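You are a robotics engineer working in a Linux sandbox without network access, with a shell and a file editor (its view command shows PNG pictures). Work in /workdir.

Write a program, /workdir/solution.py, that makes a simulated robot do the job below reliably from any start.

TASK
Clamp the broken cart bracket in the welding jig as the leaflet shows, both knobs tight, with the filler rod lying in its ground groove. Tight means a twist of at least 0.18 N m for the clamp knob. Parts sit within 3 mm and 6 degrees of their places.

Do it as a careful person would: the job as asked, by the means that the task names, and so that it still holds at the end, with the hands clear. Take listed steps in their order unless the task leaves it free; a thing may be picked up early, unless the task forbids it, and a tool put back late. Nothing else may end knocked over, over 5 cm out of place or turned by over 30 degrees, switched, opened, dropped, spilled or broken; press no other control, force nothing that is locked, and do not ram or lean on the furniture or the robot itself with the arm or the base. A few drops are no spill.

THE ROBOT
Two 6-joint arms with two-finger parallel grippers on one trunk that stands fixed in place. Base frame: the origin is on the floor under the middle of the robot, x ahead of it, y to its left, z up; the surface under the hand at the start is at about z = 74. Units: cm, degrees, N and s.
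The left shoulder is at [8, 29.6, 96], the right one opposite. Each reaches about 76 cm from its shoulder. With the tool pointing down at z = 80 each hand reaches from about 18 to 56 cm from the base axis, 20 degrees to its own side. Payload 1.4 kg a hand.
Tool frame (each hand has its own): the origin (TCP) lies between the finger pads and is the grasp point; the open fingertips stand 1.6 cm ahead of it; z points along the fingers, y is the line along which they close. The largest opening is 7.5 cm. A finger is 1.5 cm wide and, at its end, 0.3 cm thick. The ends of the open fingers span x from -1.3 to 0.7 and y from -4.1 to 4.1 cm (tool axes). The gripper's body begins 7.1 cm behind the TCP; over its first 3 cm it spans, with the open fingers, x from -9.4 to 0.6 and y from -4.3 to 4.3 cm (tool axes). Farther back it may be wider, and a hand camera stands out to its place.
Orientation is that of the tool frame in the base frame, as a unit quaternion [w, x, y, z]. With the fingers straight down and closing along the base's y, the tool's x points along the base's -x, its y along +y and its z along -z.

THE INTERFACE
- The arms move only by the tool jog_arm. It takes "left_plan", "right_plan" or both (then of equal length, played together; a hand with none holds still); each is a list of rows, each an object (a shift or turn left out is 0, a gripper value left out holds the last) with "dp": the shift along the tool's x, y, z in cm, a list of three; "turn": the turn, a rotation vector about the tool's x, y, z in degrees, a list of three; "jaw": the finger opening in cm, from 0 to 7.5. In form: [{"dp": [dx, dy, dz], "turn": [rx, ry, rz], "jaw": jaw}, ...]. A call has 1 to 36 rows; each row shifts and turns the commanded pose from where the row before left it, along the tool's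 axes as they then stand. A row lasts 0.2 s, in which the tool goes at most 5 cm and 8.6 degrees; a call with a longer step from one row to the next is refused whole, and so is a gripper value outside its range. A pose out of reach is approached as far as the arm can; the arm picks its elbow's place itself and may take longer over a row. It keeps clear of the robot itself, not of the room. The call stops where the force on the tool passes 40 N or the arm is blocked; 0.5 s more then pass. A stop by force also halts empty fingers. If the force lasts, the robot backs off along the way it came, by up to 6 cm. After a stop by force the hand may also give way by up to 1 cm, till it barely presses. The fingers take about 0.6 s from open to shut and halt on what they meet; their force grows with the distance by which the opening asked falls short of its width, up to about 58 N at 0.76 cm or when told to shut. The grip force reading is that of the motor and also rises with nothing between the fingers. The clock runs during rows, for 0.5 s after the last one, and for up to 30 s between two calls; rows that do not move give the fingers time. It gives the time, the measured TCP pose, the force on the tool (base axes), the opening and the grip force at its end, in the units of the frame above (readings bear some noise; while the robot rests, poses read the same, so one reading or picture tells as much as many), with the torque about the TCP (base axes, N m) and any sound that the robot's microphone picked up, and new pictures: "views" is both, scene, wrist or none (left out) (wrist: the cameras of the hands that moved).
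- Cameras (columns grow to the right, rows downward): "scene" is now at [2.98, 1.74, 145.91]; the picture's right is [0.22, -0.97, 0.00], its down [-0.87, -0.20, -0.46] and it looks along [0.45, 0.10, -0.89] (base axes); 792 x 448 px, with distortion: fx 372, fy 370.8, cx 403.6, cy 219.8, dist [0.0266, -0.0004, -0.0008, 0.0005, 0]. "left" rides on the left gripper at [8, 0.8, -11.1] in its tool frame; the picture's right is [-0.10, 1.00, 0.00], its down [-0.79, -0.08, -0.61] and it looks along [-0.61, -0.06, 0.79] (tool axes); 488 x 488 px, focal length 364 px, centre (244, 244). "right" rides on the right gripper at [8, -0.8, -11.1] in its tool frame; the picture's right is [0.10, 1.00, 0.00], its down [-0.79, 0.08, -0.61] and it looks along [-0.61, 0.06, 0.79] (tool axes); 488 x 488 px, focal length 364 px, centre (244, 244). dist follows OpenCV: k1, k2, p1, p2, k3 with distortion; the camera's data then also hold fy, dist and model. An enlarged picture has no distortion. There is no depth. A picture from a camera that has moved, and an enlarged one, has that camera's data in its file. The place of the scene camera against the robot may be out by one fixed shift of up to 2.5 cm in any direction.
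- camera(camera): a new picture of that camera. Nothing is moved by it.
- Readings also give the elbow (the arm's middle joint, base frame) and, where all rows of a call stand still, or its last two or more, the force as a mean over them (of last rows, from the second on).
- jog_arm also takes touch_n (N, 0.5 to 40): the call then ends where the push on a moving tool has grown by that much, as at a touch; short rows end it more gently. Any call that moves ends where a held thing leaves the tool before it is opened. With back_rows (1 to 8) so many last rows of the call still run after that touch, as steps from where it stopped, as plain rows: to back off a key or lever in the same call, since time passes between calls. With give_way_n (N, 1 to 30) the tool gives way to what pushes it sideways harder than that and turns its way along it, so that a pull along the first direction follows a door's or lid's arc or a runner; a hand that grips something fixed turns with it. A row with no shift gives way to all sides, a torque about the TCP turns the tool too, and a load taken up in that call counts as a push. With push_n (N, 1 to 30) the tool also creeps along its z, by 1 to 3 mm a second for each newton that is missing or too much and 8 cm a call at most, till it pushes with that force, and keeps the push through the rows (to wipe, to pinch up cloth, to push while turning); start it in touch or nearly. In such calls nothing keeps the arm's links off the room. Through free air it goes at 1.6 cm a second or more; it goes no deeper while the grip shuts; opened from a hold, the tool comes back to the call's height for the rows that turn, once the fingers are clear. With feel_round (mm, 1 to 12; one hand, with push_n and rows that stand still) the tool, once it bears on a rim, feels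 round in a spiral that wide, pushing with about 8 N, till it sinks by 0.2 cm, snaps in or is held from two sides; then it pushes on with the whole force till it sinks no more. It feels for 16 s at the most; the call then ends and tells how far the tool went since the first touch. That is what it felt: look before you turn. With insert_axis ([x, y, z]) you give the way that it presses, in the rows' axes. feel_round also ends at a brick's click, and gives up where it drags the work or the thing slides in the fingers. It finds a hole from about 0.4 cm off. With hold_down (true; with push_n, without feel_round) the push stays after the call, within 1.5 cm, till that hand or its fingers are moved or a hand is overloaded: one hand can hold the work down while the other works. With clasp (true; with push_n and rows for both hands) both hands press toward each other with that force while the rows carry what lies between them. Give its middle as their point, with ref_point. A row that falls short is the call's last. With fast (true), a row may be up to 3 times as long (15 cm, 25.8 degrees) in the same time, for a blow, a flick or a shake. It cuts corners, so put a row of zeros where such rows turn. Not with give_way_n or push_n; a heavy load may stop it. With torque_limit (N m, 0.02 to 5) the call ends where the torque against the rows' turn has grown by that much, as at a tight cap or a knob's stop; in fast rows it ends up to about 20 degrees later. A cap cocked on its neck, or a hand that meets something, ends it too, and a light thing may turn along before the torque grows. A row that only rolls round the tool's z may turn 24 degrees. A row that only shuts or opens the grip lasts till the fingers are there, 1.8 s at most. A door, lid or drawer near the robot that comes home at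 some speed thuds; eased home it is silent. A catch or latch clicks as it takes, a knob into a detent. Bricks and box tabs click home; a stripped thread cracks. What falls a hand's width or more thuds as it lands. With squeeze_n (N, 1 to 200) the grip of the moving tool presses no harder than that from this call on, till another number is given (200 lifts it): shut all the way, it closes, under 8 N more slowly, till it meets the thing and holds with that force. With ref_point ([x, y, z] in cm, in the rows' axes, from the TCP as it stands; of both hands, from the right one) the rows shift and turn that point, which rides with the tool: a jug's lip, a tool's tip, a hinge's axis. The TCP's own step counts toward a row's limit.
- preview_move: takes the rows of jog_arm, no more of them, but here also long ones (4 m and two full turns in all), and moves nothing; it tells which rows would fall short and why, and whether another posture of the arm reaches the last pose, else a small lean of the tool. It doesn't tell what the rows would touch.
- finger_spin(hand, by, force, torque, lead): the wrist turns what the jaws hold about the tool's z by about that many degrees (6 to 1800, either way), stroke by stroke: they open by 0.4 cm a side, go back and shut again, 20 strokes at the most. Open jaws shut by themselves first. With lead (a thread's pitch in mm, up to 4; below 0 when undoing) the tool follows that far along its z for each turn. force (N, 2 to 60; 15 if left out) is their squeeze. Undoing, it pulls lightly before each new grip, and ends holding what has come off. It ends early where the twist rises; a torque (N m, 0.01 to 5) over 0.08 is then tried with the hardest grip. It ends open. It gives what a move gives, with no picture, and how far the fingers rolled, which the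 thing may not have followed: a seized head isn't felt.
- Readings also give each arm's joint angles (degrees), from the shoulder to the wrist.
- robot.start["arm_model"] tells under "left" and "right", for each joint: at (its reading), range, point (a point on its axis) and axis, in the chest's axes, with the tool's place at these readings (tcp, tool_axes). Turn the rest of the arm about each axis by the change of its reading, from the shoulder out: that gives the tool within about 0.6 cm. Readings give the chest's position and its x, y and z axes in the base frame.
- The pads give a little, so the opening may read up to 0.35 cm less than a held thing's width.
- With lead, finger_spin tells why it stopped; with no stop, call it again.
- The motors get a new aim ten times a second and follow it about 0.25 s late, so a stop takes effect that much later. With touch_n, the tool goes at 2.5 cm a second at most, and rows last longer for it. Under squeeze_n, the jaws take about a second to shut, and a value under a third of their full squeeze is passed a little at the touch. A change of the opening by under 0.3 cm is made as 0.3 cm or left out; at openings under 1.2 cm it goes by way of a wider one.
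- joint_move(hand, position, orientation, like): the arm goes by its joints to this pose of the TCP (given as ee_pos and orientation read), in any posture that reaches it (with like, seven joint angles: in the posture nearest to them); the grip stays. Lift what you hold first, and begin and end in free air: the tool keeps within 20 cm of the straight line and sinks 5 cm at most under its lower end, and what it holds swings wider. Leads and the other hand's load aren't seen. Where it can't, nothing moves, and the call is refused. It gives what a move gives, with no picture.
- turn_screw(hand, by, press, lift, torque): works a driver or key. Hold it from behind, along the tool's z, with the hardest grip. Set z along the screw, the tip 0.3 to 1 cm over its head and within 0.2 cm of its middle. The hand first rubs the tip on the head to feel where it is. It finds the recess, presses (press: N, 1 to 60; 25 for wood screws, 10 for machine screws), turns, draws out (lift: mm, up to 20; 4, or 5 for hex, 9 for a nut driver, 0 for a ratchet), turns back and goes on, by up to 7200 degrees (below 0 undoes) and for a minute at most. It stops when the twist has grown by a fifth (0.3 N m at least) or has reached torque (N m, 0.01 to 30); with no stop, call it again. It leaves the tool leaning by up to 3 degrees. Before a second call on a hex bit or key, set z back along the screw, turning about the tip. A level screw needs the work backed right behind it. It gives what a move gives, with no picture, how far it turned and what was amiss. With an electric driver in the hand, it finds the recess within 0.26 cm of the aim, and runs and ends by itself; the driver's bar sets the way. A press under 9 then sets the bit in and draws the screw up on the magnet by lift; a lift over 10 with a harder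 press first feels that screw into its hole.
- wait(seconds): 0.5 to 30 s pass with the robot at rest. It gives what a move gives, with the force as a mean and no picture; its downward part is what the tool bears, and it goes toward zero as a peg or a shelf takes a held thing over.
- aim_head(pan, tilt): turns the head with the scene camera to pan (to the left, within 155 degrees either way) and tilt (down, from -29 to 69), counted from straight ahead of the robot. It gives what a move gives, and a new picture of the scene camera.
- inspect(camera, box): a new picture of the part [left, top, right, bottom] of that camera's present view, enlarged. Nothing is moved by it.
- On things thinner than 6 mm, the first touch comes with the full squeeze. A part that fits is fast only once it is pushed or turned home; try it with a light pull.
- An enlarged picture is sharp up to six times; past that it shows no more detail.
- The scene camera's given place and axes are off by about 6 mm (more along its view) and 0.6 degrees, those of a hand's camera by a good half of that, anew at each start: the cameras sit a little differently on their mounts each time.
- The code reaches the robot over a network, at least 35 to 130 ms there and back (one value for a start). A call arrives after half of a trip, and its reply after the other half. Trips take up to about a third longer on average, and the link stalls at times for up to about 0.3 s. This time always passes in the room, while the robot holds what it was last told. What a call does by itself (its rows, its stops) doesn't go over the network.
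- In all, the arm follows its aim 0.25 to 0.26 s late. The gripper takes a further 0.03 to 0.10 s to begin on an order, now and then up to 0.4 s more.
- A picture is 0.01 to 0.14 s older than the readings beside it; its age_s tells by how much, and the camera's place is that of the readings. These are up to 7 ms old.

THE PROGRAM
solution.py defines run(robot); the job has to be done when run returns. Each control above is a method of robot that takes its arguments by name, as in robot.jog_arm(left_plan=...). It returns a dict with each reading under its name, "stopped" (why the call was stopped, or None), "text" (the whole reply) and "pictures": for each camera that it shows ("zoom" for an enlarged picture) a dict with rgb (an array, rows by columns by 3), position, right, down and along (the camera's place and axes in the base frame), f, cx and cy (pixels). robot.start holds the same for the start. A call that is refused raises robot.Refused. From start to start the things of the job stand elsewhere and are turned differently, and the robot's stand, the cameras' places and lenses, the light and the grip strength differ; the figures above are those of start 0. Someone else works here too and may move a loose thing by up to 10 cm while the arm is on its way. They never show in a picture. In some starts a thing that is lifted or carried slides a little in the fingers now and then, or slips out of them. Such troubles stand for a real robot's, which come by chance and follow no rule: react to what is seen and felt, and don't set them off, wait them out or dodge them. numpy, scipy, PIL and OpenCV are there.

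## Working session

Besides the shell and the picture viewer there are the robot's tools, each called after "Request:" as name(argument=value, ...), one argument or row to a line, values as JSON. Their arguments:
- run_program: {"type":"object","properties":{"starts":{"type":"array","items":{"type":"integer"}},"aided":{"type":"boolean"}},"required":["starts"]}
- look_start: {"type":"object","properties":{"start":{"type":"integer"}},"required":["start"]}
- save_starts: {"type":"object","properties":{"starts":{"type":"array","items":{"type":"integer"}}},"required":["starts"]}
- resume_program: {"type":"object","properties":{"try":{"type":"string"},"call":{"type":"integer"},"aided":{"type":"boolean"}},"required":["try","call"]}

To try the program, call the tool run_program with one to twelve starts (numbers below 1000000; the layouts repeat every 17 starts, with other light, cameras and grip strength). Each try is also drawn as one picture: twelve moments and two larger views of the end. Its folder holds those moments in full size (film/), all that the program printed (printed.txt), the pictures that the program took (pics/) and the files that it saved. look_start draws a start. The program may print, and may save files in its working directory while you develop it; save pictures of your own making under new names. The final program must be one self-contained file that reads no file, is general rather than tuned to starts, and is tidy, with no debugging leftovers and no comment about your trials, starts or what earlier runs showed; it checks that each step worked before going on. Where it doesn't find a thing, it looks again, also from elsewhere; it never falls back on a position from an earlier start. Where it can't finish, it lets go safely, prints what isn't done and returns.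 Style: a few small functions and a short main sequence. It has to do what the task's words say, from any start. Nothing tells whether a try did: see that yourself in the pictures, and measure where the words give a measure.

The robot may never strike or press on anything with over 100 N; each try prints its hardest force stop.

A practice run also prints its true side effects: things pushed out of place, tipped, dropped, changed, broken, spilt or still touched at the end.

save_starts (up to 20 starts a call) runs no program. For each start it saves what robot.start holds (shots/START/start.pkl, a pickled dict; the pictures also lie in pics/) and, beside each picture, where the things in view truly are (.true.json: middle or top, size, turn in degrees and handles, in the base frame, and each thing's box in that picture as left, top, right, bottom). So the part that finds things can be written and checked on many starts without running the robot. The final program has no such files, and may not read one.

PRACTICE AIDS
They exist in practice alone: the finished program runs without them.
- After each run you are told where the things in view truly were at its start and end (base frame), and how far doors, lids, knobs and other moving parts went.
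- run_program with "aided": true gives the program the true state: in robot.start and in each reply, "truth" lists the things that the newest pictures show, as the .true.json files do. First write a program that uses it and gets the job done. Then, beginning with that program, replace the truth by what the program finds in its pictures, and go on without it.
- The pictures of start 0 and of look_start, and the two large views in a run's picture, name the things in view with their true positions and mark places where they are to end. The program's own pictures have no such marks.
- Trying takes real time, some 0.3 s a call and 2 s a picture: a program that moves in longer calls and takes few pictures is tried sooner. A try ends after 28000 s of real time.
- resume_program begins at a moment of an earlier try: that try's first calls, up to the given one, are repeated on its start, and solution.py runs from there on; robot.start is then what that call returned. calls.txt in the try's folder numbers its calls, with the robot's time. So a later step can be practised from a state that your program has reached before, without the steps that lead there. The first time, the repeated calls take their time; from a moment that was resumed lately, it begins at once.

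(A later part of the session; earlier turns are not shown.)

```bash
cd /workdir; cat src/d_vision.py src/e_survey.py
```

```text
# ---------------------------------------------------------------- pictures

BORDER = 150


class View:
    """A picture, the pose of its camera, how far that may be off, and what is known to stand in the way."""

    def __init__(self, picture, camera=None, slack=0.4):
        self.image = cv2.GaussianBlur(picture["rgb"].astype(np.float32), (0, 0), 0.7)
        self.gain = 150 / max(float(np.percentile(self.image, 95)), 30)
        self.image *= self.gain
        self.size = np.array(self.image.shape[1::-1])
        self.focal, self.centre = picture["f"], np.array([picture["cx"], picture["cy"]]) - 0.5
        self.camera = camera_pose(picture) if camera is None else camera
        self.slack, self.screen, self.maps = slack, Shape(), []

    def pixels(self, points):
        ahead = apply(inv(self.camera), points)
        return self.centre + self.focal * ahead[..., :2] / np.maximum(ahead[..., 2:], 1e-3)

    def ground(self, pixel, z):
        """The point at height z that a pixel shows."""
        ray = self.camera[:3, :3] @ np.r_[(pixel - self.centre) / self.focal, 1]
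        return self.camera[:3, 3] + ray * (z - self.camera[2, 3]) / ray[2]

    def colours(self, pixels):
        pixels = pixels.astype(np.float32)
        return cv2.remap(self.image, pixels[..., 0], pixels[..., 1], cv2.INTER_LINEAR, borderMode=cv2.BORDER_REPLICATE)

    def inside(self, pixels, border=3):
        return ((pixels > border) & (pixels < self.size - 1 - border)).all(-1)

    def scale(self, point):
        """Pixels to the cm at this point."""
        return self.focal / norm(point - self.camera[:3, 3])

    def visible(self, shape, others=Shape()):
        """The rows of the shape's edges that show in the picture."""
        edges, eye = shape.edges, self.camera[:3, 3]
        sight = eye - edges[:, :3]
        first, second = (sight * edges[:, 6:9]).sum(1) > 0, (sight * edges[:, 9:12]).sum(1) > 0
        edges = edges[((first ^ second) | (first & (edges[:, 12] > 0))) & self.inside(self.pixels(edges[:, :3]))]
        for screen, margin in ((shape, -0.03), (others, -0.03), (self.screen, 0.1)):
            edges = edges[~screen.hides(edges[:, :3], eye, margin)]
        return edges

    def trace(self, edges, T=np.eye(4)):
        """The places, pixels, picture normals and weights of edge rows at pose T."""
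        points = apply(T, edges[:, :3])
        pixels = self.pixels(points)
        along = 100 * (self.pixels(points + 0.01 * edges[:, 3:6] @ T[:3, :3].T) - pixels)
        return points, pixels, unit(along) @ [[0, 1], [-1, 0]], np.minimum(norm(along) * edges[:, 13] / 3, 1)

    def find_edges(self, pixels, normals, reach):
        """How many pixels along each normal the picture's edge lies, and how clear it is (0 to 1)."""
        steps = np.arange(-int(reach) - 3, int(reach) + 4)
        lines = pixels[:, None] + steps[:, None] * normals[:, None]
        sideways = (normals @ [[0, -1], [1, 0]])[:, None]
        profile = sum(self.colours(lines + s * sideways) for s in (-1.5, 0, 1.5)) / 3
        slope = norm(profile[:, 2:] - profile[:, :-2]) / np.sqrt(3)
        before, here, after = slope[:, :-2], slope[:, 1:-1], slope[:, 2:]
        peaks = np.where((here >= before) & (here > after), here, 0)
        best = np.arange(len(pixels)), (peaks * np.exp(-1.4 * (steps[2:-2] / reach) ** 2)).argmax(1)
        between = (after - before)[best] / np.maximum(2 * (2 * here - before - after)[best], 1e-3)
        return steps[2:-2][best[1]] + np.clip(between, -0.5, 0.5), peaks[best] ** 2 / (peaks[best] ** 2 + 64)

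    def edge_maps(self):
        """How much each pixel looks like an edge, for eight directions, with a border around the picture."""
        if not self.maps:
            image = cv2.GaussianBlur(self.image, (0, 0), 0.8)
            dx, dy = cv2.Sobel(image, -1, 1, 0) / 4, cv2.Sobel(image, -1, 0, 1) / 4
            slopes = [norm(dx * c + dy * s) for c, s in circle(1, angles=np.arange(8) * 22.5).astype(np.float32)]
            clear = [np.maximum(slopes[k] - slopes[k - 4], 0) ** 2 for k in range(8)]
            self.maps = [np.pad(cv2.GaussianBlur(m / (m + 150), (0, 0), 1.5), BORDER, constant_values=0.1) for m in clear]
        return self.maps

    def best_shift(self, edges, reach):
        """The shift in pixels that lays the most of these edge rows on edges of the picture, and its score."""
        _, pixels, normals, weights = self.trace(edges[::1 + len(edges) // 250])
        maps, reach = self.edge_maps(), min(reach, BORDER)
        directions = np.round(np.arctan2(normals[:, 1], normals[:, 0]) * 8 / np.pi).astype(int) % 8
        corners, total = pixels.round().astype(int) + BORDER - reach, np.zeros((2 * reach + 1,) * 2, np.float32)
        for (u, v), direction, weight in zip(corners.tolist(), directions.tolist(), weights.tolist()):
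            total += weight * maps[direction][v:v + 2 * reach + 1, u:u + 2 * reach + 1]
        _, score, _, place = cv2.minMaxLoc(total)
        return np.array(place) - reach, score / (weights.sum() + 1)


def camera_pose(picture):
    axes = np.array([picture["right"], picture["down"], picture["along"]]).T
    return pose(picture["position"], Rotation.from_matrix(axes).as_matrix())


def fit(shape, expected, views, covariance, reach=0.4, others=Shape(), start=None):
    """Lay the shape's edges on those of the pictures, near a pose that is known with that covariance.

    Gives the pose, the share of the edges that agree, and the information that the pictures hold.
    """
    T, prior = expected if start is None else start, np.linalg.inv(covariance)
    for step, narrowing in enumerate((1, 1, 0.7, 0.5, 0.35, 0.25, 0.15, 0.1, 0.1)):
        if step in (0, 3):
            seen = [Shape(view.visible(shape.at(T), others)).at(inv(T)).edges for view in views]
        information, pull, agreeing, total = np.zeros((6, 6)), prior @ motion_between(T, expected), 0, 5
        for view, edges in zip(views, seen):
            if len(edges):
                points, pixels, normals, weights = view.trace(edges, T)
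                span = max(2.5, reach * narrowing * view.scale(points.mean(0)))
                offsets, clear = view.find_edges(pixels, normals, span)
                rates = 100 * ((view.pixels(points[:, None] + 0.01 * np.eye(3)) - pixels[:, None]) * normals[:, None]).sum(2)
                slopes = np.c_[np.radians(np.cross(points - T[:3, 3], rates)), rates]
                trust = weights * clear / (1 + (2 * offsets / span) ** 2) ** 2
                information += slopes.T @ (slopes * trust[:, None])
                pull += slopes.T @ (trust * offsets)
                agreeing, total = agreeing + weights @ (clear * (abs(offsets) < 1.5)), total + weights.sum()
        T = moved(T, np.linalg.solve(information + prior, pull))
    return T, agreeing / total, information


def sweep(shape, expected, view, covariance, distance, turns=(0,), others=Shape()):
    """Like fit, for a shape that may be that far off across the picture, and turned in it."""
    place, sight = expected[:3, 3], unit(expected[:3, 3] - view.camera[:3, 3])
    depth, starts = apply(inv(view.camera), place)[2], [expected]
    for turn in turns:
        T = moved(expected, np.r_[turn * sight, 0, 0, 0])
        edges = view.visible(shape.at(T), others)
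        if len(edges):
            shift, _ = view.best_shift(edges, int(distance * view.scale(place)))
            starts.append(pose(view.camera[:3, :2] @ shift * depth / view.focal) @ T)
    fits = [fit(shape, expected, [view], covariance, 0.3 + distance / 10, others, T) for T in starts]
    return max(fits, key=lambda result: result[1])


def fuse(shape, expected, views, covariance, distance, others=Shape()):
    """Like sweep for several pictures, whose cameras may each be a little off. Gives the pose and its score."""
    T, opinions = expected, {}
    for view in views + views:
        if view in opinions:
            seen, score, information = fit(shape, T, [view], spread(2, 0.2), 0.25, others)
        else:
            seen, score, information = sweep(shape, T, view, covariance, distance, others=others)
        sight = np.r_[0, 0, 0, seen[:3, 3] - view.camera[:3, 3]] / 200
        doubt = np.linalg.inv(information / 6 + 1e-3 * np.eye(6)) + spread(0.3, view.slack) + np.outer(sight, sight)
        opinions[view] = seen, np.linalg.inv(doubt), score
        weighed = [(expected, np.linalg.inv(covariance), 0), *opinions.values()]
        pull = sum(weight @ motion_between(T, seen) for seen, weight, _ in weighed)
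        T = moved(T, np.linalg.solve(sum(weight for _, weight, _ in weighed), pull))
    return T, np.mean([score for _, _, score in opinions.values()])


def search(shape, period, view, place, reach):
    """The likeliest poses, at any heading, of a shape that lies within reach of a place on the table."""
    middle, scale = shape.middle(), view.scale(np.r_[place, TABLE])
    step = np.degrees(5 / (scale * norm(shape.corners() - middle)[..., None].max()))
    pixel = view.pixels(np.r_[place, TABLE])
    found = []
    for yaw in np.linspace(0, period, int(period / step) + 1, endpoint=False):
        def showing_at(pixel):
            return flat(*view.ground(pixel, TABLE + middle[2]), yaw) @ pose(-middle)

        edges = view.visible(shape.at(showing_at(pixel)))
        if len(edges) > 10:
            shift, score = view.best_shift(edges, int(reach * scale))
            found.append((score, showing_at(pixel + shift)))
    return sorted(found, key=lambda item: -item[0])


def enlarge(robot, camera, whole, point, width):
    """A new picture of what lies within this width around a point, out of a camera's whole view."""
    size = whole.size * np.clip(width * whole.scale(point) / whole.size[1], 1 / 6, 1)
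    corner = np.clip(whole.pixels(point) - size / 2, 0, whole.size - size)
    box = [int(round(n)) for n in (*corner, *(corner + size))]
    return robot.inspect(camera=camera, box=box)["pictures"]["zoom"]
# ---------------------------------------------------------------- the table as the head sees it

CELL = 0.25
CORNER = np.array([0.0, -66.0])
CELLS = np.stack(np.mgrid[CORNER[0]:92:CELL, CORNER[1]:66:CELL], -1)
NEAR = norm(abs(CELLS) - (6, 30)) < 80    # the cells that an arm may get to
TINTS = {"wood": (0, 0), "red": (0.62, -0.2), "copper": (0.32, -0.28), "blue": (-0.57, 0.68),
         "grey": (-0.16, 0.31), "green": (-0.85, -0.3)}
ON_TABLE = spread([0.01, 0.01, 4], [0.5, 0.5, 0.02])


def cells_under(points):
    mask = np.zeros(CELLS.shape[:2], np.uint8)
    hull = cv2.convexHull(((points[:, 1::-1] - CORNER[::-1]) * 16 / CELL).round().astype(np.int32))
    return cv2.fillConvexPoly(mask, hull, 1, shift=4) > 0


def height_map(shape):
    heights = np.full(CELLS.shape[:2], TABLE)
    for corners, _ in shape.solids:
        cells = cells_under(corners)
        heights[cells] = np.maximum(heights[cells], corners[:, 2].max())
    return heights


def grown(mask, distance):
    return cv2.distanceTransform((~mask).astype(np.uint8), cv2.DIST_L2, 3) * CELL <= distance


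class Overview:
    """Pictures of the whole table, and the colour of each of its cells."""

    def __init__(self, views):
        self.views, self.eye = views, views[0].camera[:3, 3]
        points = np.dstack([CELLS, np.full(CELLS.shape[:2], TABLE)])
        rgb = np.zeros(points.shape, np.float32)
        for view in views:
            pixels = view.pixels(points)
            rgb = np.where(view.inside(pixels, 1)[..., None], view.colours(pixels) / view.gain, rgb)
        self.colours = logs = np.log(cv2.GaussianBlur(rgb, (0, 0), 0.6) + 4)
        tint = logs[..., ::2] - logs[..., 1:2]
        middle = (abs(CELLS - (44, 0)) < (14, 40)).all(-1)
        tint -= np.median(tint[middle], 0)
        nearest = norm(tint[..., None, :] - np.array(list(TINTS.values()))).argmin(-1)
        self.masks = {name: nearest == k for k, name in enumerate(TINTS)}
        plain = ((norm(cv2.GaussianBlur(tint, (0, 0), 1)) < 0.13)
                 & (ndimage.gaussian_gradient_magnitude(logs[..., 1], 2) < 0.035))
        patches, _ = ndimage.label(~grown(~plain, 0.3))
        bright = logs[..., 1] > np.median(logs[middle, 1]) - 0.25
        table = np.bincount(patches[bright], minlength=patches.max() + 1) * CELL ** 2 > 60
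        self.bare = grown(table[patches] & (patches > 0), 0.8)

    def covered_by(self, shape):
        """The cells that the shape hides from the head."""
        def cast(points):
            return self.eye + (points - self.eye) * (TABLE - self.eye[2]) / (points[:, 2:] - self.eye[2])

        return np.any([cells_under(cast(corners)) for corners, _ in shape.solids], axis=0)

    def changed(self, colours):
        return norm(self.colours - colours) > 0.25

    def view_of(self, point):
        return min(self.views, key=lambda view: abs(view.pixels(point) / view.size - 0.5).max())

    def spots(self, mask, size, bare=0.35):
        """The middles of the patches of a mask that are about this wide, with that share of bare table around."""
        def share(cells, width):
            return cv2.GaussianBlur(cells.astype(np.float32), (0, 0), width / CELL, borderType=cv2.BORDER_REPLICATE)

        density = share(mask, size / 2) - share(mask, 2 * size)
        peaks = (density == ndimage.maximum_filter(density, int(2 * size / CELL))) & (density > 0.1)
        return CELLS[peaks & (share(self.bare, 2 * size) >= bare) & NEAR]

    def find(self, kind, shape, taken):
        """The pose of a thing that stands upright on the table outside the taken cells, or None."""
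        colour = ~self.bare if kind in HOLDERS else self.masks[COLOUR.get(kind, "grey")]
        best = (0.55, None)
        for spot in self.spots(colour & ~grown(taken, 0.4), 2):
            view = self.view_of(np.r_[spot, TABLE])
            for _, T in search(shape, PERIOD.get(kind, 360), view, spot, 3.2)[:2]:
                T, score, _ = fit(shape, T, self.views, ON_TABLE)
                cells = self.covered_by(shape.at(T))
                if score > best[0] and taken[cells].mean() < 0.3 and colour[cells].mean() > 0.4:
                    best = (score, T)
        DBG('   found', kind, best[0], None if best[1] is None else (best[1][:2, 3], round(heading(best[1]))))
        return best[1]

    def clutter(self, known):
        """A safe height for every cell, for what stands there besides the known things."""
        unknown = ~self.bare & ~grown(known, 1.3)
        unknown = grown(~grown(~unknown, 0.6), 0.8)
        wide = grown(~grown(~unknown, 7), 10) & unknown
        heights = TABLE + np.where(wide, 40.0, np.where(unknown, 6.0, 0.0))
        front = (self.bare[:, abs(CELLS[0, :, 1]) < 30].mean(1) > 0.3).argmax() + int(1.5 / CELL)
        heights[:front] = TABLE + 40 * wide[front + int(4 / CELL)] * (abs(CELLS[0, :, 1]) > 40)
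        return heights
```

```bash
cd /workdir; cat src/f_arm.py src/g_bench.py
```

```text
# ---------------------------------------------------------------- the arms

UPPER_ARM, FOREARM = 26.4, 25.22
ERROR_SPREAD = np.r_[1.5, 1.2, 1.2, 4, 1.5, 1.5, 0.15, 0.25, 0.3, 0.3, 0.5, 0.5, 0.1, 2, 2, 1, 0.1, 0.1, 0.1]


def posture(side, T):
    """For tool poses: the joints' places and axes, and how many cm (or 5 degrees) are left to a limit."""
    x, z = T[..., :3, 0], T[..., :3, 2]
    base = np.broadcast_to([6.0, 30.0 * side, 96.0], x.shape)
    hand = T[..., :3, 3] - 16.63 * z - 4.4 * x
    out = unit((hand - base) * [1, 1, 0])
    across = np.cross(UP, out)
    link = unit(z - across * (z * across).sum(-1, keepdims=True))
    swivel = np.cross(across, link)
    shoulder, wrist = base + 2 * out, hand - 7.4 * link
    span, line = norm(wrist - shoulder)[..., None], unit(wrist - shoulder)
    along = np.minimum((UPPER_ARM ** 2 - FOREARM ** 2 + span ** 2) / (2 * span), UPPER_ARM)
    elbow = shoulder + along * line + np.sqrt(np.maximum(UPPER_ARM ** 2 - along ** 2, 0)) * np.cross(line, across)

    def angle(a, b, axis):
        return np.degrees(np.arctan2((np.cross(a, b) * axis).sum(-1), (a * b).sum(-1)))

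    spare = np.min([UPPER_ARM + FOREARM - span[..., 0],
                    (88 - abs(angle(wrist - elbow, link, across) - 13.76)) / 5,
                    (88 - abs(angle(link, z, swivel))) / 5,
                    (118 - abs(angle(swivel, x, z))) / 5], axis=0)
    places = np.stack([base, shoulder, elbow, wrist, hand, hand], -2)
    return places, np.stack([0 * x + UP, across, across, across, swivel, z], -2), spare


class Arm:
    """One arm. Its readings are off by errors that it learns from pictures; `pose` is the corrected one."""

    def __init__(self, robot, name):
        self.robot, self.name, self.side = robot, name, SIDE[name]
        self.base = np.array([6.0, 30.0 * self.side, 96.0])
        self.home = tool((22, 32 * self.side, 107), -25 * self.side, 36)
        self.mount = camera_pose({"position": [8.05, 0.78 * self.side, -11.05],
                                  "right": [-0.0975 * self.side, 0.9952, 0],
                                  "down": [-0.787, -0.0771 * self.side, -0.612],
                                  "along": [-0.609, -0.0597 * self.side, 0.7908]})
        self.lens = robot.camera(camera=name)["pictures"][name]
        self.errors, self.sightings = np.zeros(len(ERROR_SPREAD)), []
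        self.note(robot.start)
        self.aim, self.load = self.read, None

    def note(self, reply):
        w, x, y, z = reply[self.name + "_orientation"]
        self.read = pose(reply[self.name + "_ee_pos"], Rotation.from_quat([x, y, z, w]).as_matrix())
        self.opening = reply[self.name + "_width"]
        self.force = np.array(reply[self.name + "_wrist_force"])
        self.moment = np.array(reply[self.name + "_moment"])
        return reply

    @property
    def pose(self):
        return self.truly(self.read)

    def truly(self, read, change=0):
        """The true poses for read ones.

        The errors are an offset of each joint, the sag of the middle joints, a turn and a shift of
        the base, and a shift of the tool.
        """
        offsets, sag, base_turn, base_shift, shift = np.split(self.errors + change, [6, 10, 13, 16])
        places, axes, _ = posture(self.side, read)
        loads = (np.cross((read @ (-3, 0, -9, 1))[..., None, :3] - places, -UP) * axes).sum(-1) / 10
        turns, T = (offsets + np.r_[0, sag, 0] * loads)[..., None] * axes, read @ pose(shift)
        for k in reversed(range(6)):
            T = about(places[..., k, :], turns[..., k, :]) @ T
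        return pose(base_shift) @ about(self.base, base_turn) @ T

    def reading_for(self, target):
        read = target
        for _ in range(3):
            read = read @ np.linalg.inv(self.truly(read)) @ target
        return read

    def spare(self, targets):
        """How much reach is left at these true poses."""
        return posture(self.side, self.reading_for(targets))[2]

    def eased(self, read, spare):
        """A read pose shifted or tipped in the arm's plane till it has that much reach left, as far as this helps."""
        while True:
            out = unit((read[:3, 3] - self.base) * (1, 1, 0))
            tips = about(read[:3, 3], np.outer((-0.3, 0.3), np.cross(UP, out)))
            choices = np.array([np.eye(4), pose(-0.2 * out), pose(0.2 * out), *tips]) @ read
            spares = posture(self.side, choices)[2]
            if spares[0] > min(spare, spares.max() - 0.02):
                return read
            read = choices[spares.argmax()]

    def learn(self, seen, known, information):
        """Take into account that a thing at a known pose showed at another."""
        weight = np.linalg.inv(np.linalg.inv(information / 10 + 0.01 * np.eye(6)) + spread(0.15, 0.08))
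        self.sightings.append((self.read, inv(self.pose) @ seen, known, weight))
        for _ in range(3):
            curvature, pull = np.diag(ERROR_SPREAD ** -2), -self.errors / ERROR_SPREAD ** 2
            for read, relative, known, weight in self.sightings:
                shown = self.truly(read) @ relative
                slopes = np.array([motion_between(shown, self.truly(read, change) @ relative) / 0.01
                                   for change in 0.01 * np.eye(len(ERROR_SPREAD))])
                curvature = curvature + slopes @ weight @ slopes.T
                pull = pull + slopes @ weight @ motion_between(shown, known)
            self.errors = self.errors + np.linalg.solve(curvature, pull)

    def look(self, point=None, width=None):
        """A picture from the hand: the whole of it, or a part this wide around a point."""
        camera = self.pose @ self.mount
        if point is None:
            picture = self.robot.camera(camera=self.name)["pictures"][self.name]
        else:
            picture = enlarge(self.robot, self.name, View(self.lens, camera), point, width)
        view = View(picture, camera, 0.12)
        view.screen = (fingers(self.opening) + PALM).at(self.pose)
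        return view

    def viewpoint(self, point, yaw, tilt, distance):
        """The tool pose from which the hand's camera sees a point clear of the fingers."""
        T = tool((0, 0, 0), yaw, tilt)
        return pose(point - apply(T @ self.mount, distance * unit(UP - Y / 4))) @ T

    def reaches(self, aims):
        """Whether the arm can go through these read poses."""
        rows = rows_through([self.read, *aims[:-1:1 + len(aims) // 30], aims[-1]])
        return "short" not in self.robot.preview_move(**{self.name + "_plan": rows})["text"]

    def follow(self, aims, rest=1, jaw=None, **options):
        """Lead the arm's aim through these read poses, a row each, and let it rest for some rows."""
        aims = [self.aim, *aims] + [(aims or [self.aim])[-1]] * rest
        rows = rows_through(aims)
        if jaw is not None:
            rows[0]["jaw"] = float(np.clip(jaw, 0, 7.5))
        for first in range(0, len(rows), 36):
            reply = self.note(self.robot.jog_arm(**{self.name + "_plan": rows[first:first + 36]}, **options))
            if self.load and ("left the tool" in (reply["stopped"] or "") or self.opening < 0.2):
                DBG('   DROP', self.load.kind, self.opening, tool_numbers(self.pose))
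                self.load.pose, self.load, self.aim = self.pose @ self.load.hold, None, self.read
                raise Trouble("a part slipped out of the fingers")
            if reply["stopped"] or "out of reach" in reply["text"]:
                DBG('   short', [l for l in reply["text"].split(chr(10)) if 'row' in l], motion_between(self.read, aims[-1]))
                self.aim = self.read
                return False
        self.aim = aims[-1]
        return True

    def way(self, targets, spare=0.5):
        """The aims that lead through these true poses, bent where the arm would have too little reach left."""
        ends = [self.read] + [self.reading_for(T) for T in targets]
        aims = [self.read] + [self.eased(aim, spare) for A, B in zip(ends, ends[1:]) for aim in path_between(A, B)]
        return [aim for A, B in zip(aims, aims[1:]) for aim in path_between(A, B, 1.45)]

    def move(self, *targets, spare=0.5, **options):
        self.aim = self.read
        return self.follow(self.way(targets, spare), **options)

    def nudge(self, target, origin=None, pace=0.3, **options):
        """Move the aim by as much as lies between two true poses; the first is the hand's if left out."""
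        start = self.read if origin is None else self.reading_for(origin)
        end = moved(self.aim, motion_between(start, self.reading_for(target)))
        return self.follow(path_between(self.aim, end, pace), **options)

    def grip(self, opening, **options):
        self.load = None
        self.follow([], jaw=opening, **options)


def rows_through(poses):
    steps = [inv(A) @ B for A, B in zip(poses, poses[1:])]
    return [{"dp": step[:3, 3].tolist(), "turn": rotvec(step[:3, :3]).tolist()} for step in steps]


def path_between(A, B, pace=1.0):
    """Tool poses from A to B that keep a held thing level, a row apart."""
    a, b = tool_numbers(A), tool_numbers(B)
    count = int(max(norm((b - a)[:3]) / 3.2, norm((b - a)[3:]) / 5.5) / pace) + 1
    shares = np.linspace(0, 1, count + 1)[1:]
    shares -= np.sin(2 * np.pi * shares) / 20
    return [tool(n[:3], *n[3:]) for n in a + shares[:, None] * (b - a)]
# ---------------------------------------------------------------- the bench

class Thing:
    """A part or a holder. `pose` is where it was last, and `seen` whether it is known to be there now.

    `examined` is whether that comes from a close look, `sighting` its pose and the table's colours
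    when it was last seen, `seat` the holder and the slot that it is in, `hold` its pose in the frame
    of the tool that has it, and `failed` the arms and grasps with which moving it has gone wrong.
    """

    def __init__(self, kind, seat=None):
        self.kind, self.shape, self.seat = kind, SHAPES[kind], seat
        self.pose, self.seen, self.examined, self.placed = None, False, False, False
        self.sighting, self.hold, self.failed = None, None, []

    def astray(self):
        """Whether it may have fallen or rolled, so that only a close look tells how it lies."""
        if self.pose is None or self.seat or self.placed:
            return False
        return self.kind in ("pin", "rod") or self.pose[2, 2] < 0.99 or self.pose[2, 3] > TABLE + 0.3


class Bench:
    """The robot and what it knows of the jig, the parts and the table."""

    def __init__(self, robot):
        self.robot = robot
        self.arms = [Arm(robot, name) for name in SIDE]
        self.jig, self.head, self.head_error = None, None, np.eye(4)
        self.table, self.clutter, self.first_colours = None, None, None
        self.things = [Thing(kind) for kind in ("block", "heel", "strap", "strap", "round", "square", "knob", "knob")]
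        for kind, (content, slots) in HOLDERS.items():
            holder = Thing(kind)
            self.things += [holder] + [Thing(content, (holder, slot)) for slot in slots]

    def other(self, arm):
        return self.arms[arm is self.arms[0]]

    def look(self, point, width):
        """A picture from the head of what lies within this width around a point."""
        picture = enlarge(self.robot, "scene", self.head, np.asarray(point, float), width)
        return View(picture, self.head_error @ camera_pose(picture))

    def overview(self):
        corners = self.head.pixels(np.array([[x, y, TABLE] for x in (16, 84) for y in (-56, 56)]))
        low, high = np.maximum(corners.min(0), 0), np.minimum(corners.max(0), self.head.size)
        views = []
        for tile in itertools.product((0, 0.47), repeat=2):
            corner = low + tile * (high - low)
            box = [int(n) for n in (*corner, *(corner + 0.53 * (high - low)))]
            picture = self.robot.inspect(camera="scene", box=box)["pictures"]["zoom"]
            views.append(View(picture, self.head_error @ camera_pose(picture)))
        return Overview(views)

    def find_jig(self):
        """Find the jig, and put the head camera's pose right by it."""
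        for pan, tilt in ((0, 58), (8, 54), (-8, 62)):
            self.head = View(self.robot.aim_head(pan=pan, tilt=tilt)["pictures"]["scene"])
            overview, shape = self.overview(), SHAPES["jig"]
            guesses = [T for spot in overview.spots(overview.masks["grey"], 8)
                       for _, T in search(shape, 360, self.head, spot, 6)[:2]]
            fits = [fit(shape, T, overview.views, spread([0.5, 0.5, 4], [1, 1, 1.5]), 0.8) for T in guesses]
            seen, score, _ = max(fits, key=lambda result: result[1], default=(None, 0, None))
            if score > 0.55:
                seen, _, _ = fit(shape, seen, [self.look(seen[:3, 3] + 2 * UP, 19)], spread(0.5, 1))
                self.jig = flat(*seen[:2, 3], TABLE, heading(seen))
                self.head_error = self.jig @ inv(seen)
                self.head.camera = self.head_error @ self.head.camera
                return
        raise Trouble("the jig was not found")

    def survey(self):
        """Find the loose things, where they were or else anywhere on the table."""
        self.table = self.overview()
        if self.first_colours is None:
            self.first_colours = self.table.colours
        loose = [thing for thing in self.things if not thing.placed and not thing.seat]
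        for thing in loose:
            self.record(thing, None)
            if thing.pose is not None and not thing.astray():
                T, score, _ = fit(self.filled(thing), thing.pose, self.table.views, ON_TABLE)
                self.record(thing, T if score > 0.55 else None)
        for thing in loose:
            if not thing.seen and not thing.astray():
                self.record(thing, self.table.find(thing.kind, self.filled(thing), self.taken()))
        self.clutter = self.table.clutter(self.taken())

    def record(self, thing, T):
        """Note that a thing, with what is in it, was seen at a pose, or not seen."""
        for each, slot in [(thing, np.eye(4))] + [(content, content.seat[1]) for content in self.contents(thing)]:
            each.seen, each.examined = T is not None, False
            if each.seen:
                each.pose, each.sighting = T @ slot, (T @ slot, self.table.colours)

    def scene(self, without=None):
        """The shape of the jig and of all things that are seen."""
        return sum((t.shape.at(t.pose) for t in self.things if t.seen and t is not without), SHAPES["jig"].at(self.jig))

    def taken(self):
        return self.table.covered_by(self.scene())

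    def contents(self, holder):
        return [thing for thing in self.things if thing.seat and thing.seat[0] is holder]

    def filled(self, holder):
        return sum((thing.shape.at(thing.seat[1]) for thing in self.contents(holder)), holder.shape)

    def heights(self, without=None):
        """How high everything but this thing stands in each cell."""
        return np.maximum(self.clutter, height_map(self.scene(without)))

    def fixture(self, without=None):
        """The jig with the parts that are in it, in its own frame."""
        return sum((t.shape.at(inv(self.jig) @ t.pose) for t in self.things if t.placed and t is not without),
                   SHAPES["jig"])


def calibrate_camera(arm):
    """Find where the hand's camera sits from the fingers in its pictures."""
    covariance = spread(0.25, 0.35)
    for opening in (6.5, 4, 1.5):
        arm.grip(opening)
        view = arm.look()
        view.screen, view.size[1] = Shape(), 320
        seen, score, information = sweep(fingers(arm.opening), arm.pose, view, covariance, 0.8)
        DBG('mount', arm.name, opening, arm.opening, score, (inv(seen) @ view.camera)[:3, 3], view=view, shapes=[fingers(arm.opening).at(seen)])
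        if score > 0.3:
            arm.mount = inv(seen) @ view.camera
            covariance = np.linalg.inv(np.linalg.inv(covariance) + information / 10)


def sight_jig(bench, arm, view, distance, turns=(0,)):
    seen, score, information = sweep(bench.fixture(), bench.jig, view, spread(3, 3), distance, turns)
    DBG('jig', arm.name, score, motion_between(bench.jig, seen), view=view, shapes=[bench.fixture().at(seen)])
    if score > 0.4:
        arm.learn(seen, bench.jig, information)
    return score > 0.4


def calibrate(bench, arm):
    """Learn the arm's errors by looking at the jig from several sides."""
    middle = bench.jig[:3, 3] + 3 * UP
    sight_jig(bench, arm, arm.look(middle, 55), 10, (-6, -3, 0, 3, 6))
    for k, (yaw, tilt, distance) in enumerate(((35, 20, 36), (5, 20, 28), (80, 20, 26), (30, 35, 25))):
        if not arm.move(arm.viewpoint(middle, -yaw * arm.side, tilt, distance), spare=3, rest=8):
            arm.follow([], rest=15)
        if k == 0:
            calibrate_camera(arm)
            arm.grip(7.5)
        sight_jig(bench, arm, arm.look(), 4, (-3, 0, 3))
    arm.move(arm.home, rest=4)
```

```bash
cd /workdir; cat src/h_plan.py
```

```text
# ---------------------------------------------------------------- planning

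TALL = TABLE + 20
PINCH = np.array([-0.15, 0, 1.1])
# The hand comes to `start` in the thing's frame, where the thing spans that much, and holds it with `grasp`.
Move = collections.namedtuple("Move", "cost thing arm start span opening grasp width end final", defaults=[None] * 9)


def surface(shape, spacing):
    """Points all over the solids of a shape."""
    points = np.vstack([a + share * (corners - a) for corners, _ in shape.solids
                        for a in corners for share in np.linspace(0, 0.5, 7)])
    points = np.vstack([shape.corners(), points])
    return points[np.unique((points / spacing).round(), axis=0, return_index=True)[1]]


def widened(heights, distance):
    size = 2 * round(distance / CELL) + 1
    return cv2.dilate(heights, cv2.getStructuringElement(cv2.MORPH_ELLIPSE, (size, size)))


def sample(heights, poses, points):
    """For each pose and each of its points: the point's height, and the height of what stands there."""
    places = poses[:, :3, :3] @ points.T + poses[:, :3, 3:]
    cells = [np.clip(((places[:, k] - CORNER[k]) / CELL + 0.5).astype(int), 0, heights.shape[k] - 1) for k in (0, 1)]
    return places[:, 2], heights[cells[0], cells[1]]


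def room(heights, poses, points):
    return np.subtract(*sample(heights, poses, points)).min(1)


def shifted(poses, shifts):
    poses = poses.copy()
    poses[:, :3, 3] += shifts
    return poses


BODY = surface(PALM + CAMERA_BOX, 3)
TIPS = {s: surface(finger, 0.7) for s, finger in FINGERS.items()}


def finger_room(heights, tools, openings):
    return np.minimum(*(room(heights, shifted(tools, s * np.c_[openings] / 2 * tools[:, :3, 1]), tips)
                        for s, tips in TIPS.items()))


def centred(tools, shape):
    """Tool poses shifted to the middle of what lies between their fingers, and its width; inf if the palm hits."""
    x, y, z = ((shape.edges[::2, :3] - tools[:, None, :3, 3]) @ tools[:, :3, :3]).T
    between = (z < 1.7) & (x < 0.7) & (x > 0.728 * z - 2)
    low, high = np.where(between, y, 9).min(0), np.where(between, y, -9).max(0)
    hit = ((z < -4.5) & (x < 1.2) | (z < -8.5)).any(0) | (high < low)
    return shifted(tools, np.c_[low + high] / 2 * tools[:, :3, 1]), np.where(hit, np.inf, high - low)


def pinching(point, yaw, tilt):
    """The tool pose that pinches a point over the ground, with the fingertips a little lower."""
    T = tool((0, 0, 0), yaw, tilt)
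    height = max(point[2] - 0.75, 0.05) - apply(T, FINGERS[1].corners())[:, 2].min()
    return pose((*(point - apply(T, PINCH))[:2], height)) @ T


@functools.cache
def grasps_for(kind, fallen):
    """Tool poses in a part's frame, with their widths and prices, for each way in which it may lie."""
    rows = []
    for rest, (point, axis, price) in itertools.product(rests(kind, fallen), GRIPS[kind]):
        closing = rest[:3, :3] @ axis
        if abs(closing[2]) < 0.1:
            grasps = [inv(rest) @ pinching(apply(rest, np.array(point)), bearing(closing) + side, tilt)
                      for side in (-90, 90) for tilt in (*range(-40, 56, 5), 58)]
            grasps, widths = centred(np.array(grasps), SHAPES[kind])
            rows += [(grasp, width, price) for grasp, width in zip(grasps, widths) if width < widths.min() + 0.1]
    return [np.array(column) for column in zip(*rows)]


class Planner:
    """Chooses the hand and the grasp for a thing, from what the arms reach and what stands in the way.

    A table of costs has a row for each arm and a column for each grasp.
    """

    def __init__(self, bench, thing):
        self.bench, self.thing, self.points = bench, thing, surface(thing.shape, 0.7)
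        self.heights = {distance: widened(bench.heights(thing), distance) for distance in (0.25, 0.75, 1.5)}
        own = thing.seen and grown(cells_under(apply(thing.pose, self.points)), 2.5)
        free = (self.heights[0.25] < TABLE + 0.1) & (bench.table.bare | own)
        self.free = cv2.distanceTransform(free.astype(np.uint8), cv2.DIST_L2, 3) * CELL

    def costs(self, tools, widths, rises):
        """The table for these tool poses, which the hand comes down to from that much higher."""
        table = np.full((2, len(tools)), np.inf)
        rows = np.flatnonzero((tools[:, 2, 2] < -0.17) & (abs(tools[:, 2, 1]) < 0.45) & (widths < 6.5))
        rows = rows[finger_room(self.heights[0.25], tools[rows], widths[rows] + 0.5) > -0.05]
        rows = rows[room(self.heights[0.75], tools[rows], BODY) > 0.25]
        if len(rows):
            tools, above = tools[rows], shifted(tools, np.c_[rises] * UP)[rows]
            spare = np.array([np.minimum(arm.spare(tools), arm.spare(above)) for arm in self.bench.arms])
            table[:, rows] = (np.where(spare > 0.3, 4 * np.exp(-abs(spare) / 1.5), np.inf)
                              + ((np.degrees(np.arcsin(-tools[:, 2, 0])) - 18) / 42) ** 2
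                              + 0.7 * (finger_room(self.heights[0.75], tools, widths[rows] + 0.5) < -0.05)
                              + 1.0 * (room(self.heights[1.5], tools, BODY) < 1.5)
                              + 0.2 * np.maximum(20 - (tools[:, 0, :3] @ BODY.T).min(1) - tools[:, 0, 3], 0))
        return table

    def lying_costs(self, T, tools=None, widths=None):
        """The table for the thing lying at a pose: with its grasps, or with these tool poses."""
        tools, widths = (T @ self.grasps, self.widths) if tools is None else (tools, widths)
        return self.costs(tools, widths, apply(T, self.points)[:, 2].max() + 4 - tools[:, 2, 3])

    def goal_costs(self, goal, rise):
        turns = (0, -STROKE / 2, -STROKE) if self.thing.kind == "knob" else (0,)
        tables = [self.costs(goal @ flat(yaw=turn) @ self.grasps, self.widths, rise) for turn in turns]
        steep = abs((goal @ self.grasps)[:, 2, 0]) > 0.83
        return np.where(steep, np.inf, np.max(tables, axis=0))

    def spots(self, fallen):
        """Poses on free parts of the table in which the thing could be put down."""
        good = (self.free > 3) & (abs(CELLS - (40, 0)) < (17, 36)).all(-1)
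        places = CELLS[good][np.argsort(-self.free[good])]
        places = places[np.unique(places // 10, axis=0, return_index=True)[1]]
        yaws = range(0, 360 if fallen else PERIOD.get(self.thing.kind, 360), 30)
        spots = np.reshape([flat(*place, TABLE, yaw) @ rest for rest in rests(self.thing.kind, fallen)
                            for place in places for yaw in yaws], (-1, 4, 4))
        return spots[sample(self.free, spots, self.points)[1].min(1) > 1.5]

    def onward(self, spots, goal_table):
        """For each spot, the table for putting the thing down there and for all the moves that follow."""
        tables = np.array([self.lying_costs(spot) for spot in spots])
        tables += 3 * (spots[:, 2, 2, None, None] < 0.9)
        ends = goal_table
        for _ in range(3):
            onward = tables + 2 + (tables + self.prices + ends).min((1, 2), keepdims=True)
            ends = np.minimum(goal_table, onward.min(0))
        return onward

    def starts(self, twist):
        """The tool poses, spans and table for taking the thing with fingers that twist it round as they close."""
        T = self.thing.pose
        tools = T @ self.grasps
        twisted = flat(yaw=twist) @ tools
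        tools, spans = centred(shifted(twisted, ((tools - twisted) @ np.r_[PINCH, 1])[:, :3]), self.thing.shape.at(T))
        table = self.lying_costs(T, tools, spans + 0.5 * bool(twist)) + self.prices + abs(twist) / 10
        if twist:
            table[:, room(self.heights[0.25], tools @ np.linalg.inv(self.grasps), self.points) < -0.3] = np.inf
        return tools, spans, table

    def cheapest(self, twists, ends, tables, final):
        """The best move to one of these ends that the arm confirms it can reach."""
        tools, spans, starts = map(np.array, zip(*map(self.starts, twists)))
        for _ in range(40):
            totals = starts.min(0) + tables.min(0)
            side, k = np.unravel_index(totals.argmin(), totals.shape)
            arm, t, n = self.bench.arms[side], starts[:, side, k].argmin(), tables[:, side, k].argmin()
            if totals[side, k] == np.inf:
                break
            elif not confirmed(arm, tools[t, k]):
                starts[t, side, k] = np.inf
            elif not confirmed(arm, ends[n] @ self.grasps[k]):
                tables[n, side, k] = np.inf
            else:
                openings = spans[t, k] + np.array([0.7, 1.2, 1.8])
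                roomy = finger_room(self.heights[0.25], tools[t, [k] * 3], openings) > -0.05
                return Move(totals[side, k], self.thing, arm, inv(self.thing.pose) @ tools[t, k], spans[t, k],
                            openings[max(roomy.sum() - 1, 0)], self.grasps[k], self.widths[k], ends[n], final)
        return Move(np.inf)

    def push(self, turn, remaining):
        """The best move that pushes the thing one way with shut fingers, to where they can take it."""
        T, middle = self.thing.pose, self.thing.shape.middle()
        way, points = flat(yaw=heading(T) + turn)[:3, 0], apply(T, self.points)
        path = np.array([pose(length * way) @ T for length in range(1, 6)])
        if (room(-widened(-self.heights[0.25], 0.5), path, self.points).min() > -0.3
                and sample(self.free, path, middle[None])[1][-1] > 0.7):
            tools = np.array([raised(pinching(np.r_[apply(T, middle)[:2], 1.05], bearing(way) + yaw, tilt), TABLE)
                              for yaw in range(0, 360, 90) for tilt in (0, 15, 30)])
            tips = np.array([apply(each, np.vstack(list(TIPS.values()))) for each in tools])
            front = np.where(tips[..., 2] < points[:, 2].max() + 0.3, tips @ way, -np.inf).max(1)
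            tools = shifted(tools, np.outer((points @ way).min() - 0.5 - front, way))
            table = np.maximum(*(self.costs(shifted(tools, length * way), np.zeros(len(tools)), 5) for length in (0, 5.5)))
            table += 3 + bool(turn % 90) + (self.lying_costs(path[-1]) + self.prices + remaining).min()
            for side, k in zip(*np.unravel_index(table.argsort(None)[:4], table.shape)):
                if table[side, k] < np.inf and confirmed(self.bench.arms[side], tools[k]):
                    return Move(table[side, k], self.thing, self.bench.arms[side], inv(T) @ tools[k], end=path[-1])
        return Move(np.inf)

    def plan(self, goals, rise):
        """The next move toward one of the goals: straight there, to a spot for a new grasp, or a push."""
        fallen = self.thing.pose[2, 2] < 0.9
        self.grasps, self.widths, prices = grasps_for(self.thing.kind, fallen)
        self.prices = np.array([prices, prices], float)
        for arm, grasp in self.thing.failed:
            self.prices[self.bench.arms.index(arm)] += abs(self.grasps - grasp).max((1, 2)) < 0.3
        tables = np.array([np.where(prices < DEAR, self.goal_costs(goal, rise), np.inf) for goal in goals])
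        moves = [self.cheapest([0], goals, tables, True)]
        spots = self.spots(fallen)
        if moves[0].cost > 4.5 and len(spots):
            onward = self.onward(spots, np.min(tables, axis=0))
            moves.append(self.cheapest([0, -15, 15, -30, 30, -45, 45], spots, onward, False))
            if min(move.cost for move in moves) == np.inf and self.thing.pose[2, 3] < TABLE + 3 and not self.thing.seat:
                moves += [self.push(turn, np.min([*tables, *onward], axis=0)) for turn in range(0, 360, 30)]
        return min(moves, key=lambda move: move.cost)


def confirmed(arm, T):
    """Whether the arm's own check lets it come down to a tool pose, with a little to spare toward the trunk."""
    return arm.reaches([pose((-0.8 * (T[0, 3] < 38), 0, z)) @ arm.reading_for(T) for z in (4, -0.3)])


def goal_poses(bench, kind, goal):
    """The poses of a part that fill its place, from where the fingers let go of it."""
    yaws = range(0, 36, 12) if kind == "knob" else range(0, 360, 360 if kind == "pin" else PERIOD.get(kind, 360))
    return [bench.jig @ raised(goal, RELEASE.get(kind, 0)) @ flat(yaw=yaw) for yaw in yaws]


def route(bench, arm, target):
    """The poses of a way up, across and down to a tool pose, around what is too tall to pass over; or None."""
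    def between(T, near, far):
        out = (T[:3, 3] - arm.base) * (1, 1, 0)
        return pose(unit(out) * np.clip(norm(out), near, far) - out) @ T

    load = [apply(arm.load.hold, surface(arm.load.shape, 1))] if arm.load else []
    points = np.vstack([BODY, *(tips + 3.75 * s * Y for s, tips in TIPS.items()), *load])
    heights, walls, routes = widened(bench.heights(arm.load), 2.5), widened(bench.clutter, 8), []
    for limits in ((), (30, 54), (34, 47), (36, 40)):
        ends = [arm.pose, *(between(T, *limits) for T in (arm.pose, target) if limits), target]
        path = np.array([T for A, B in zip(ends, ends[1:]) for T in [A, *path_between(A, B, 0.5)]])
        own, under = sample(heights, path, points)
        cruise = (path[:, 2, 3] + np.where(under < TALL, under + 3 - own, -20).max(1)).max()
        beside_elbow = sample(walls, np.eye(4)[None], posture(arm.side, path)[0][:, 2])[1][0]
        grazes = (((under >= TALL) & (under > own)).any(1) | (beside_elbow >= TALL)).sum()
        routes.append((grazes, [raised(T, max(0, cruise - T[2, 3])) for T in ends] + [target]))
    routes.sort(key=lambda pair: pair[0])
    for grazes, ends in routes:
        DBG('   travel', arm.name, tool_numbers(target), 'hits', grazes, len(ends), 'cruise', ends[-2][2, 3])
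        if grazes < routes[0][0] + 5 and arm.reaches(arm.way(ends)):
            return ends


def travel(bench, arm, target, **options):
    ends = route(bench, arm, target)
    if not (ends and arm.move(*ends, **options)):
        raise Trouble(f"the {arm.name} arm did not get to where it should")
```

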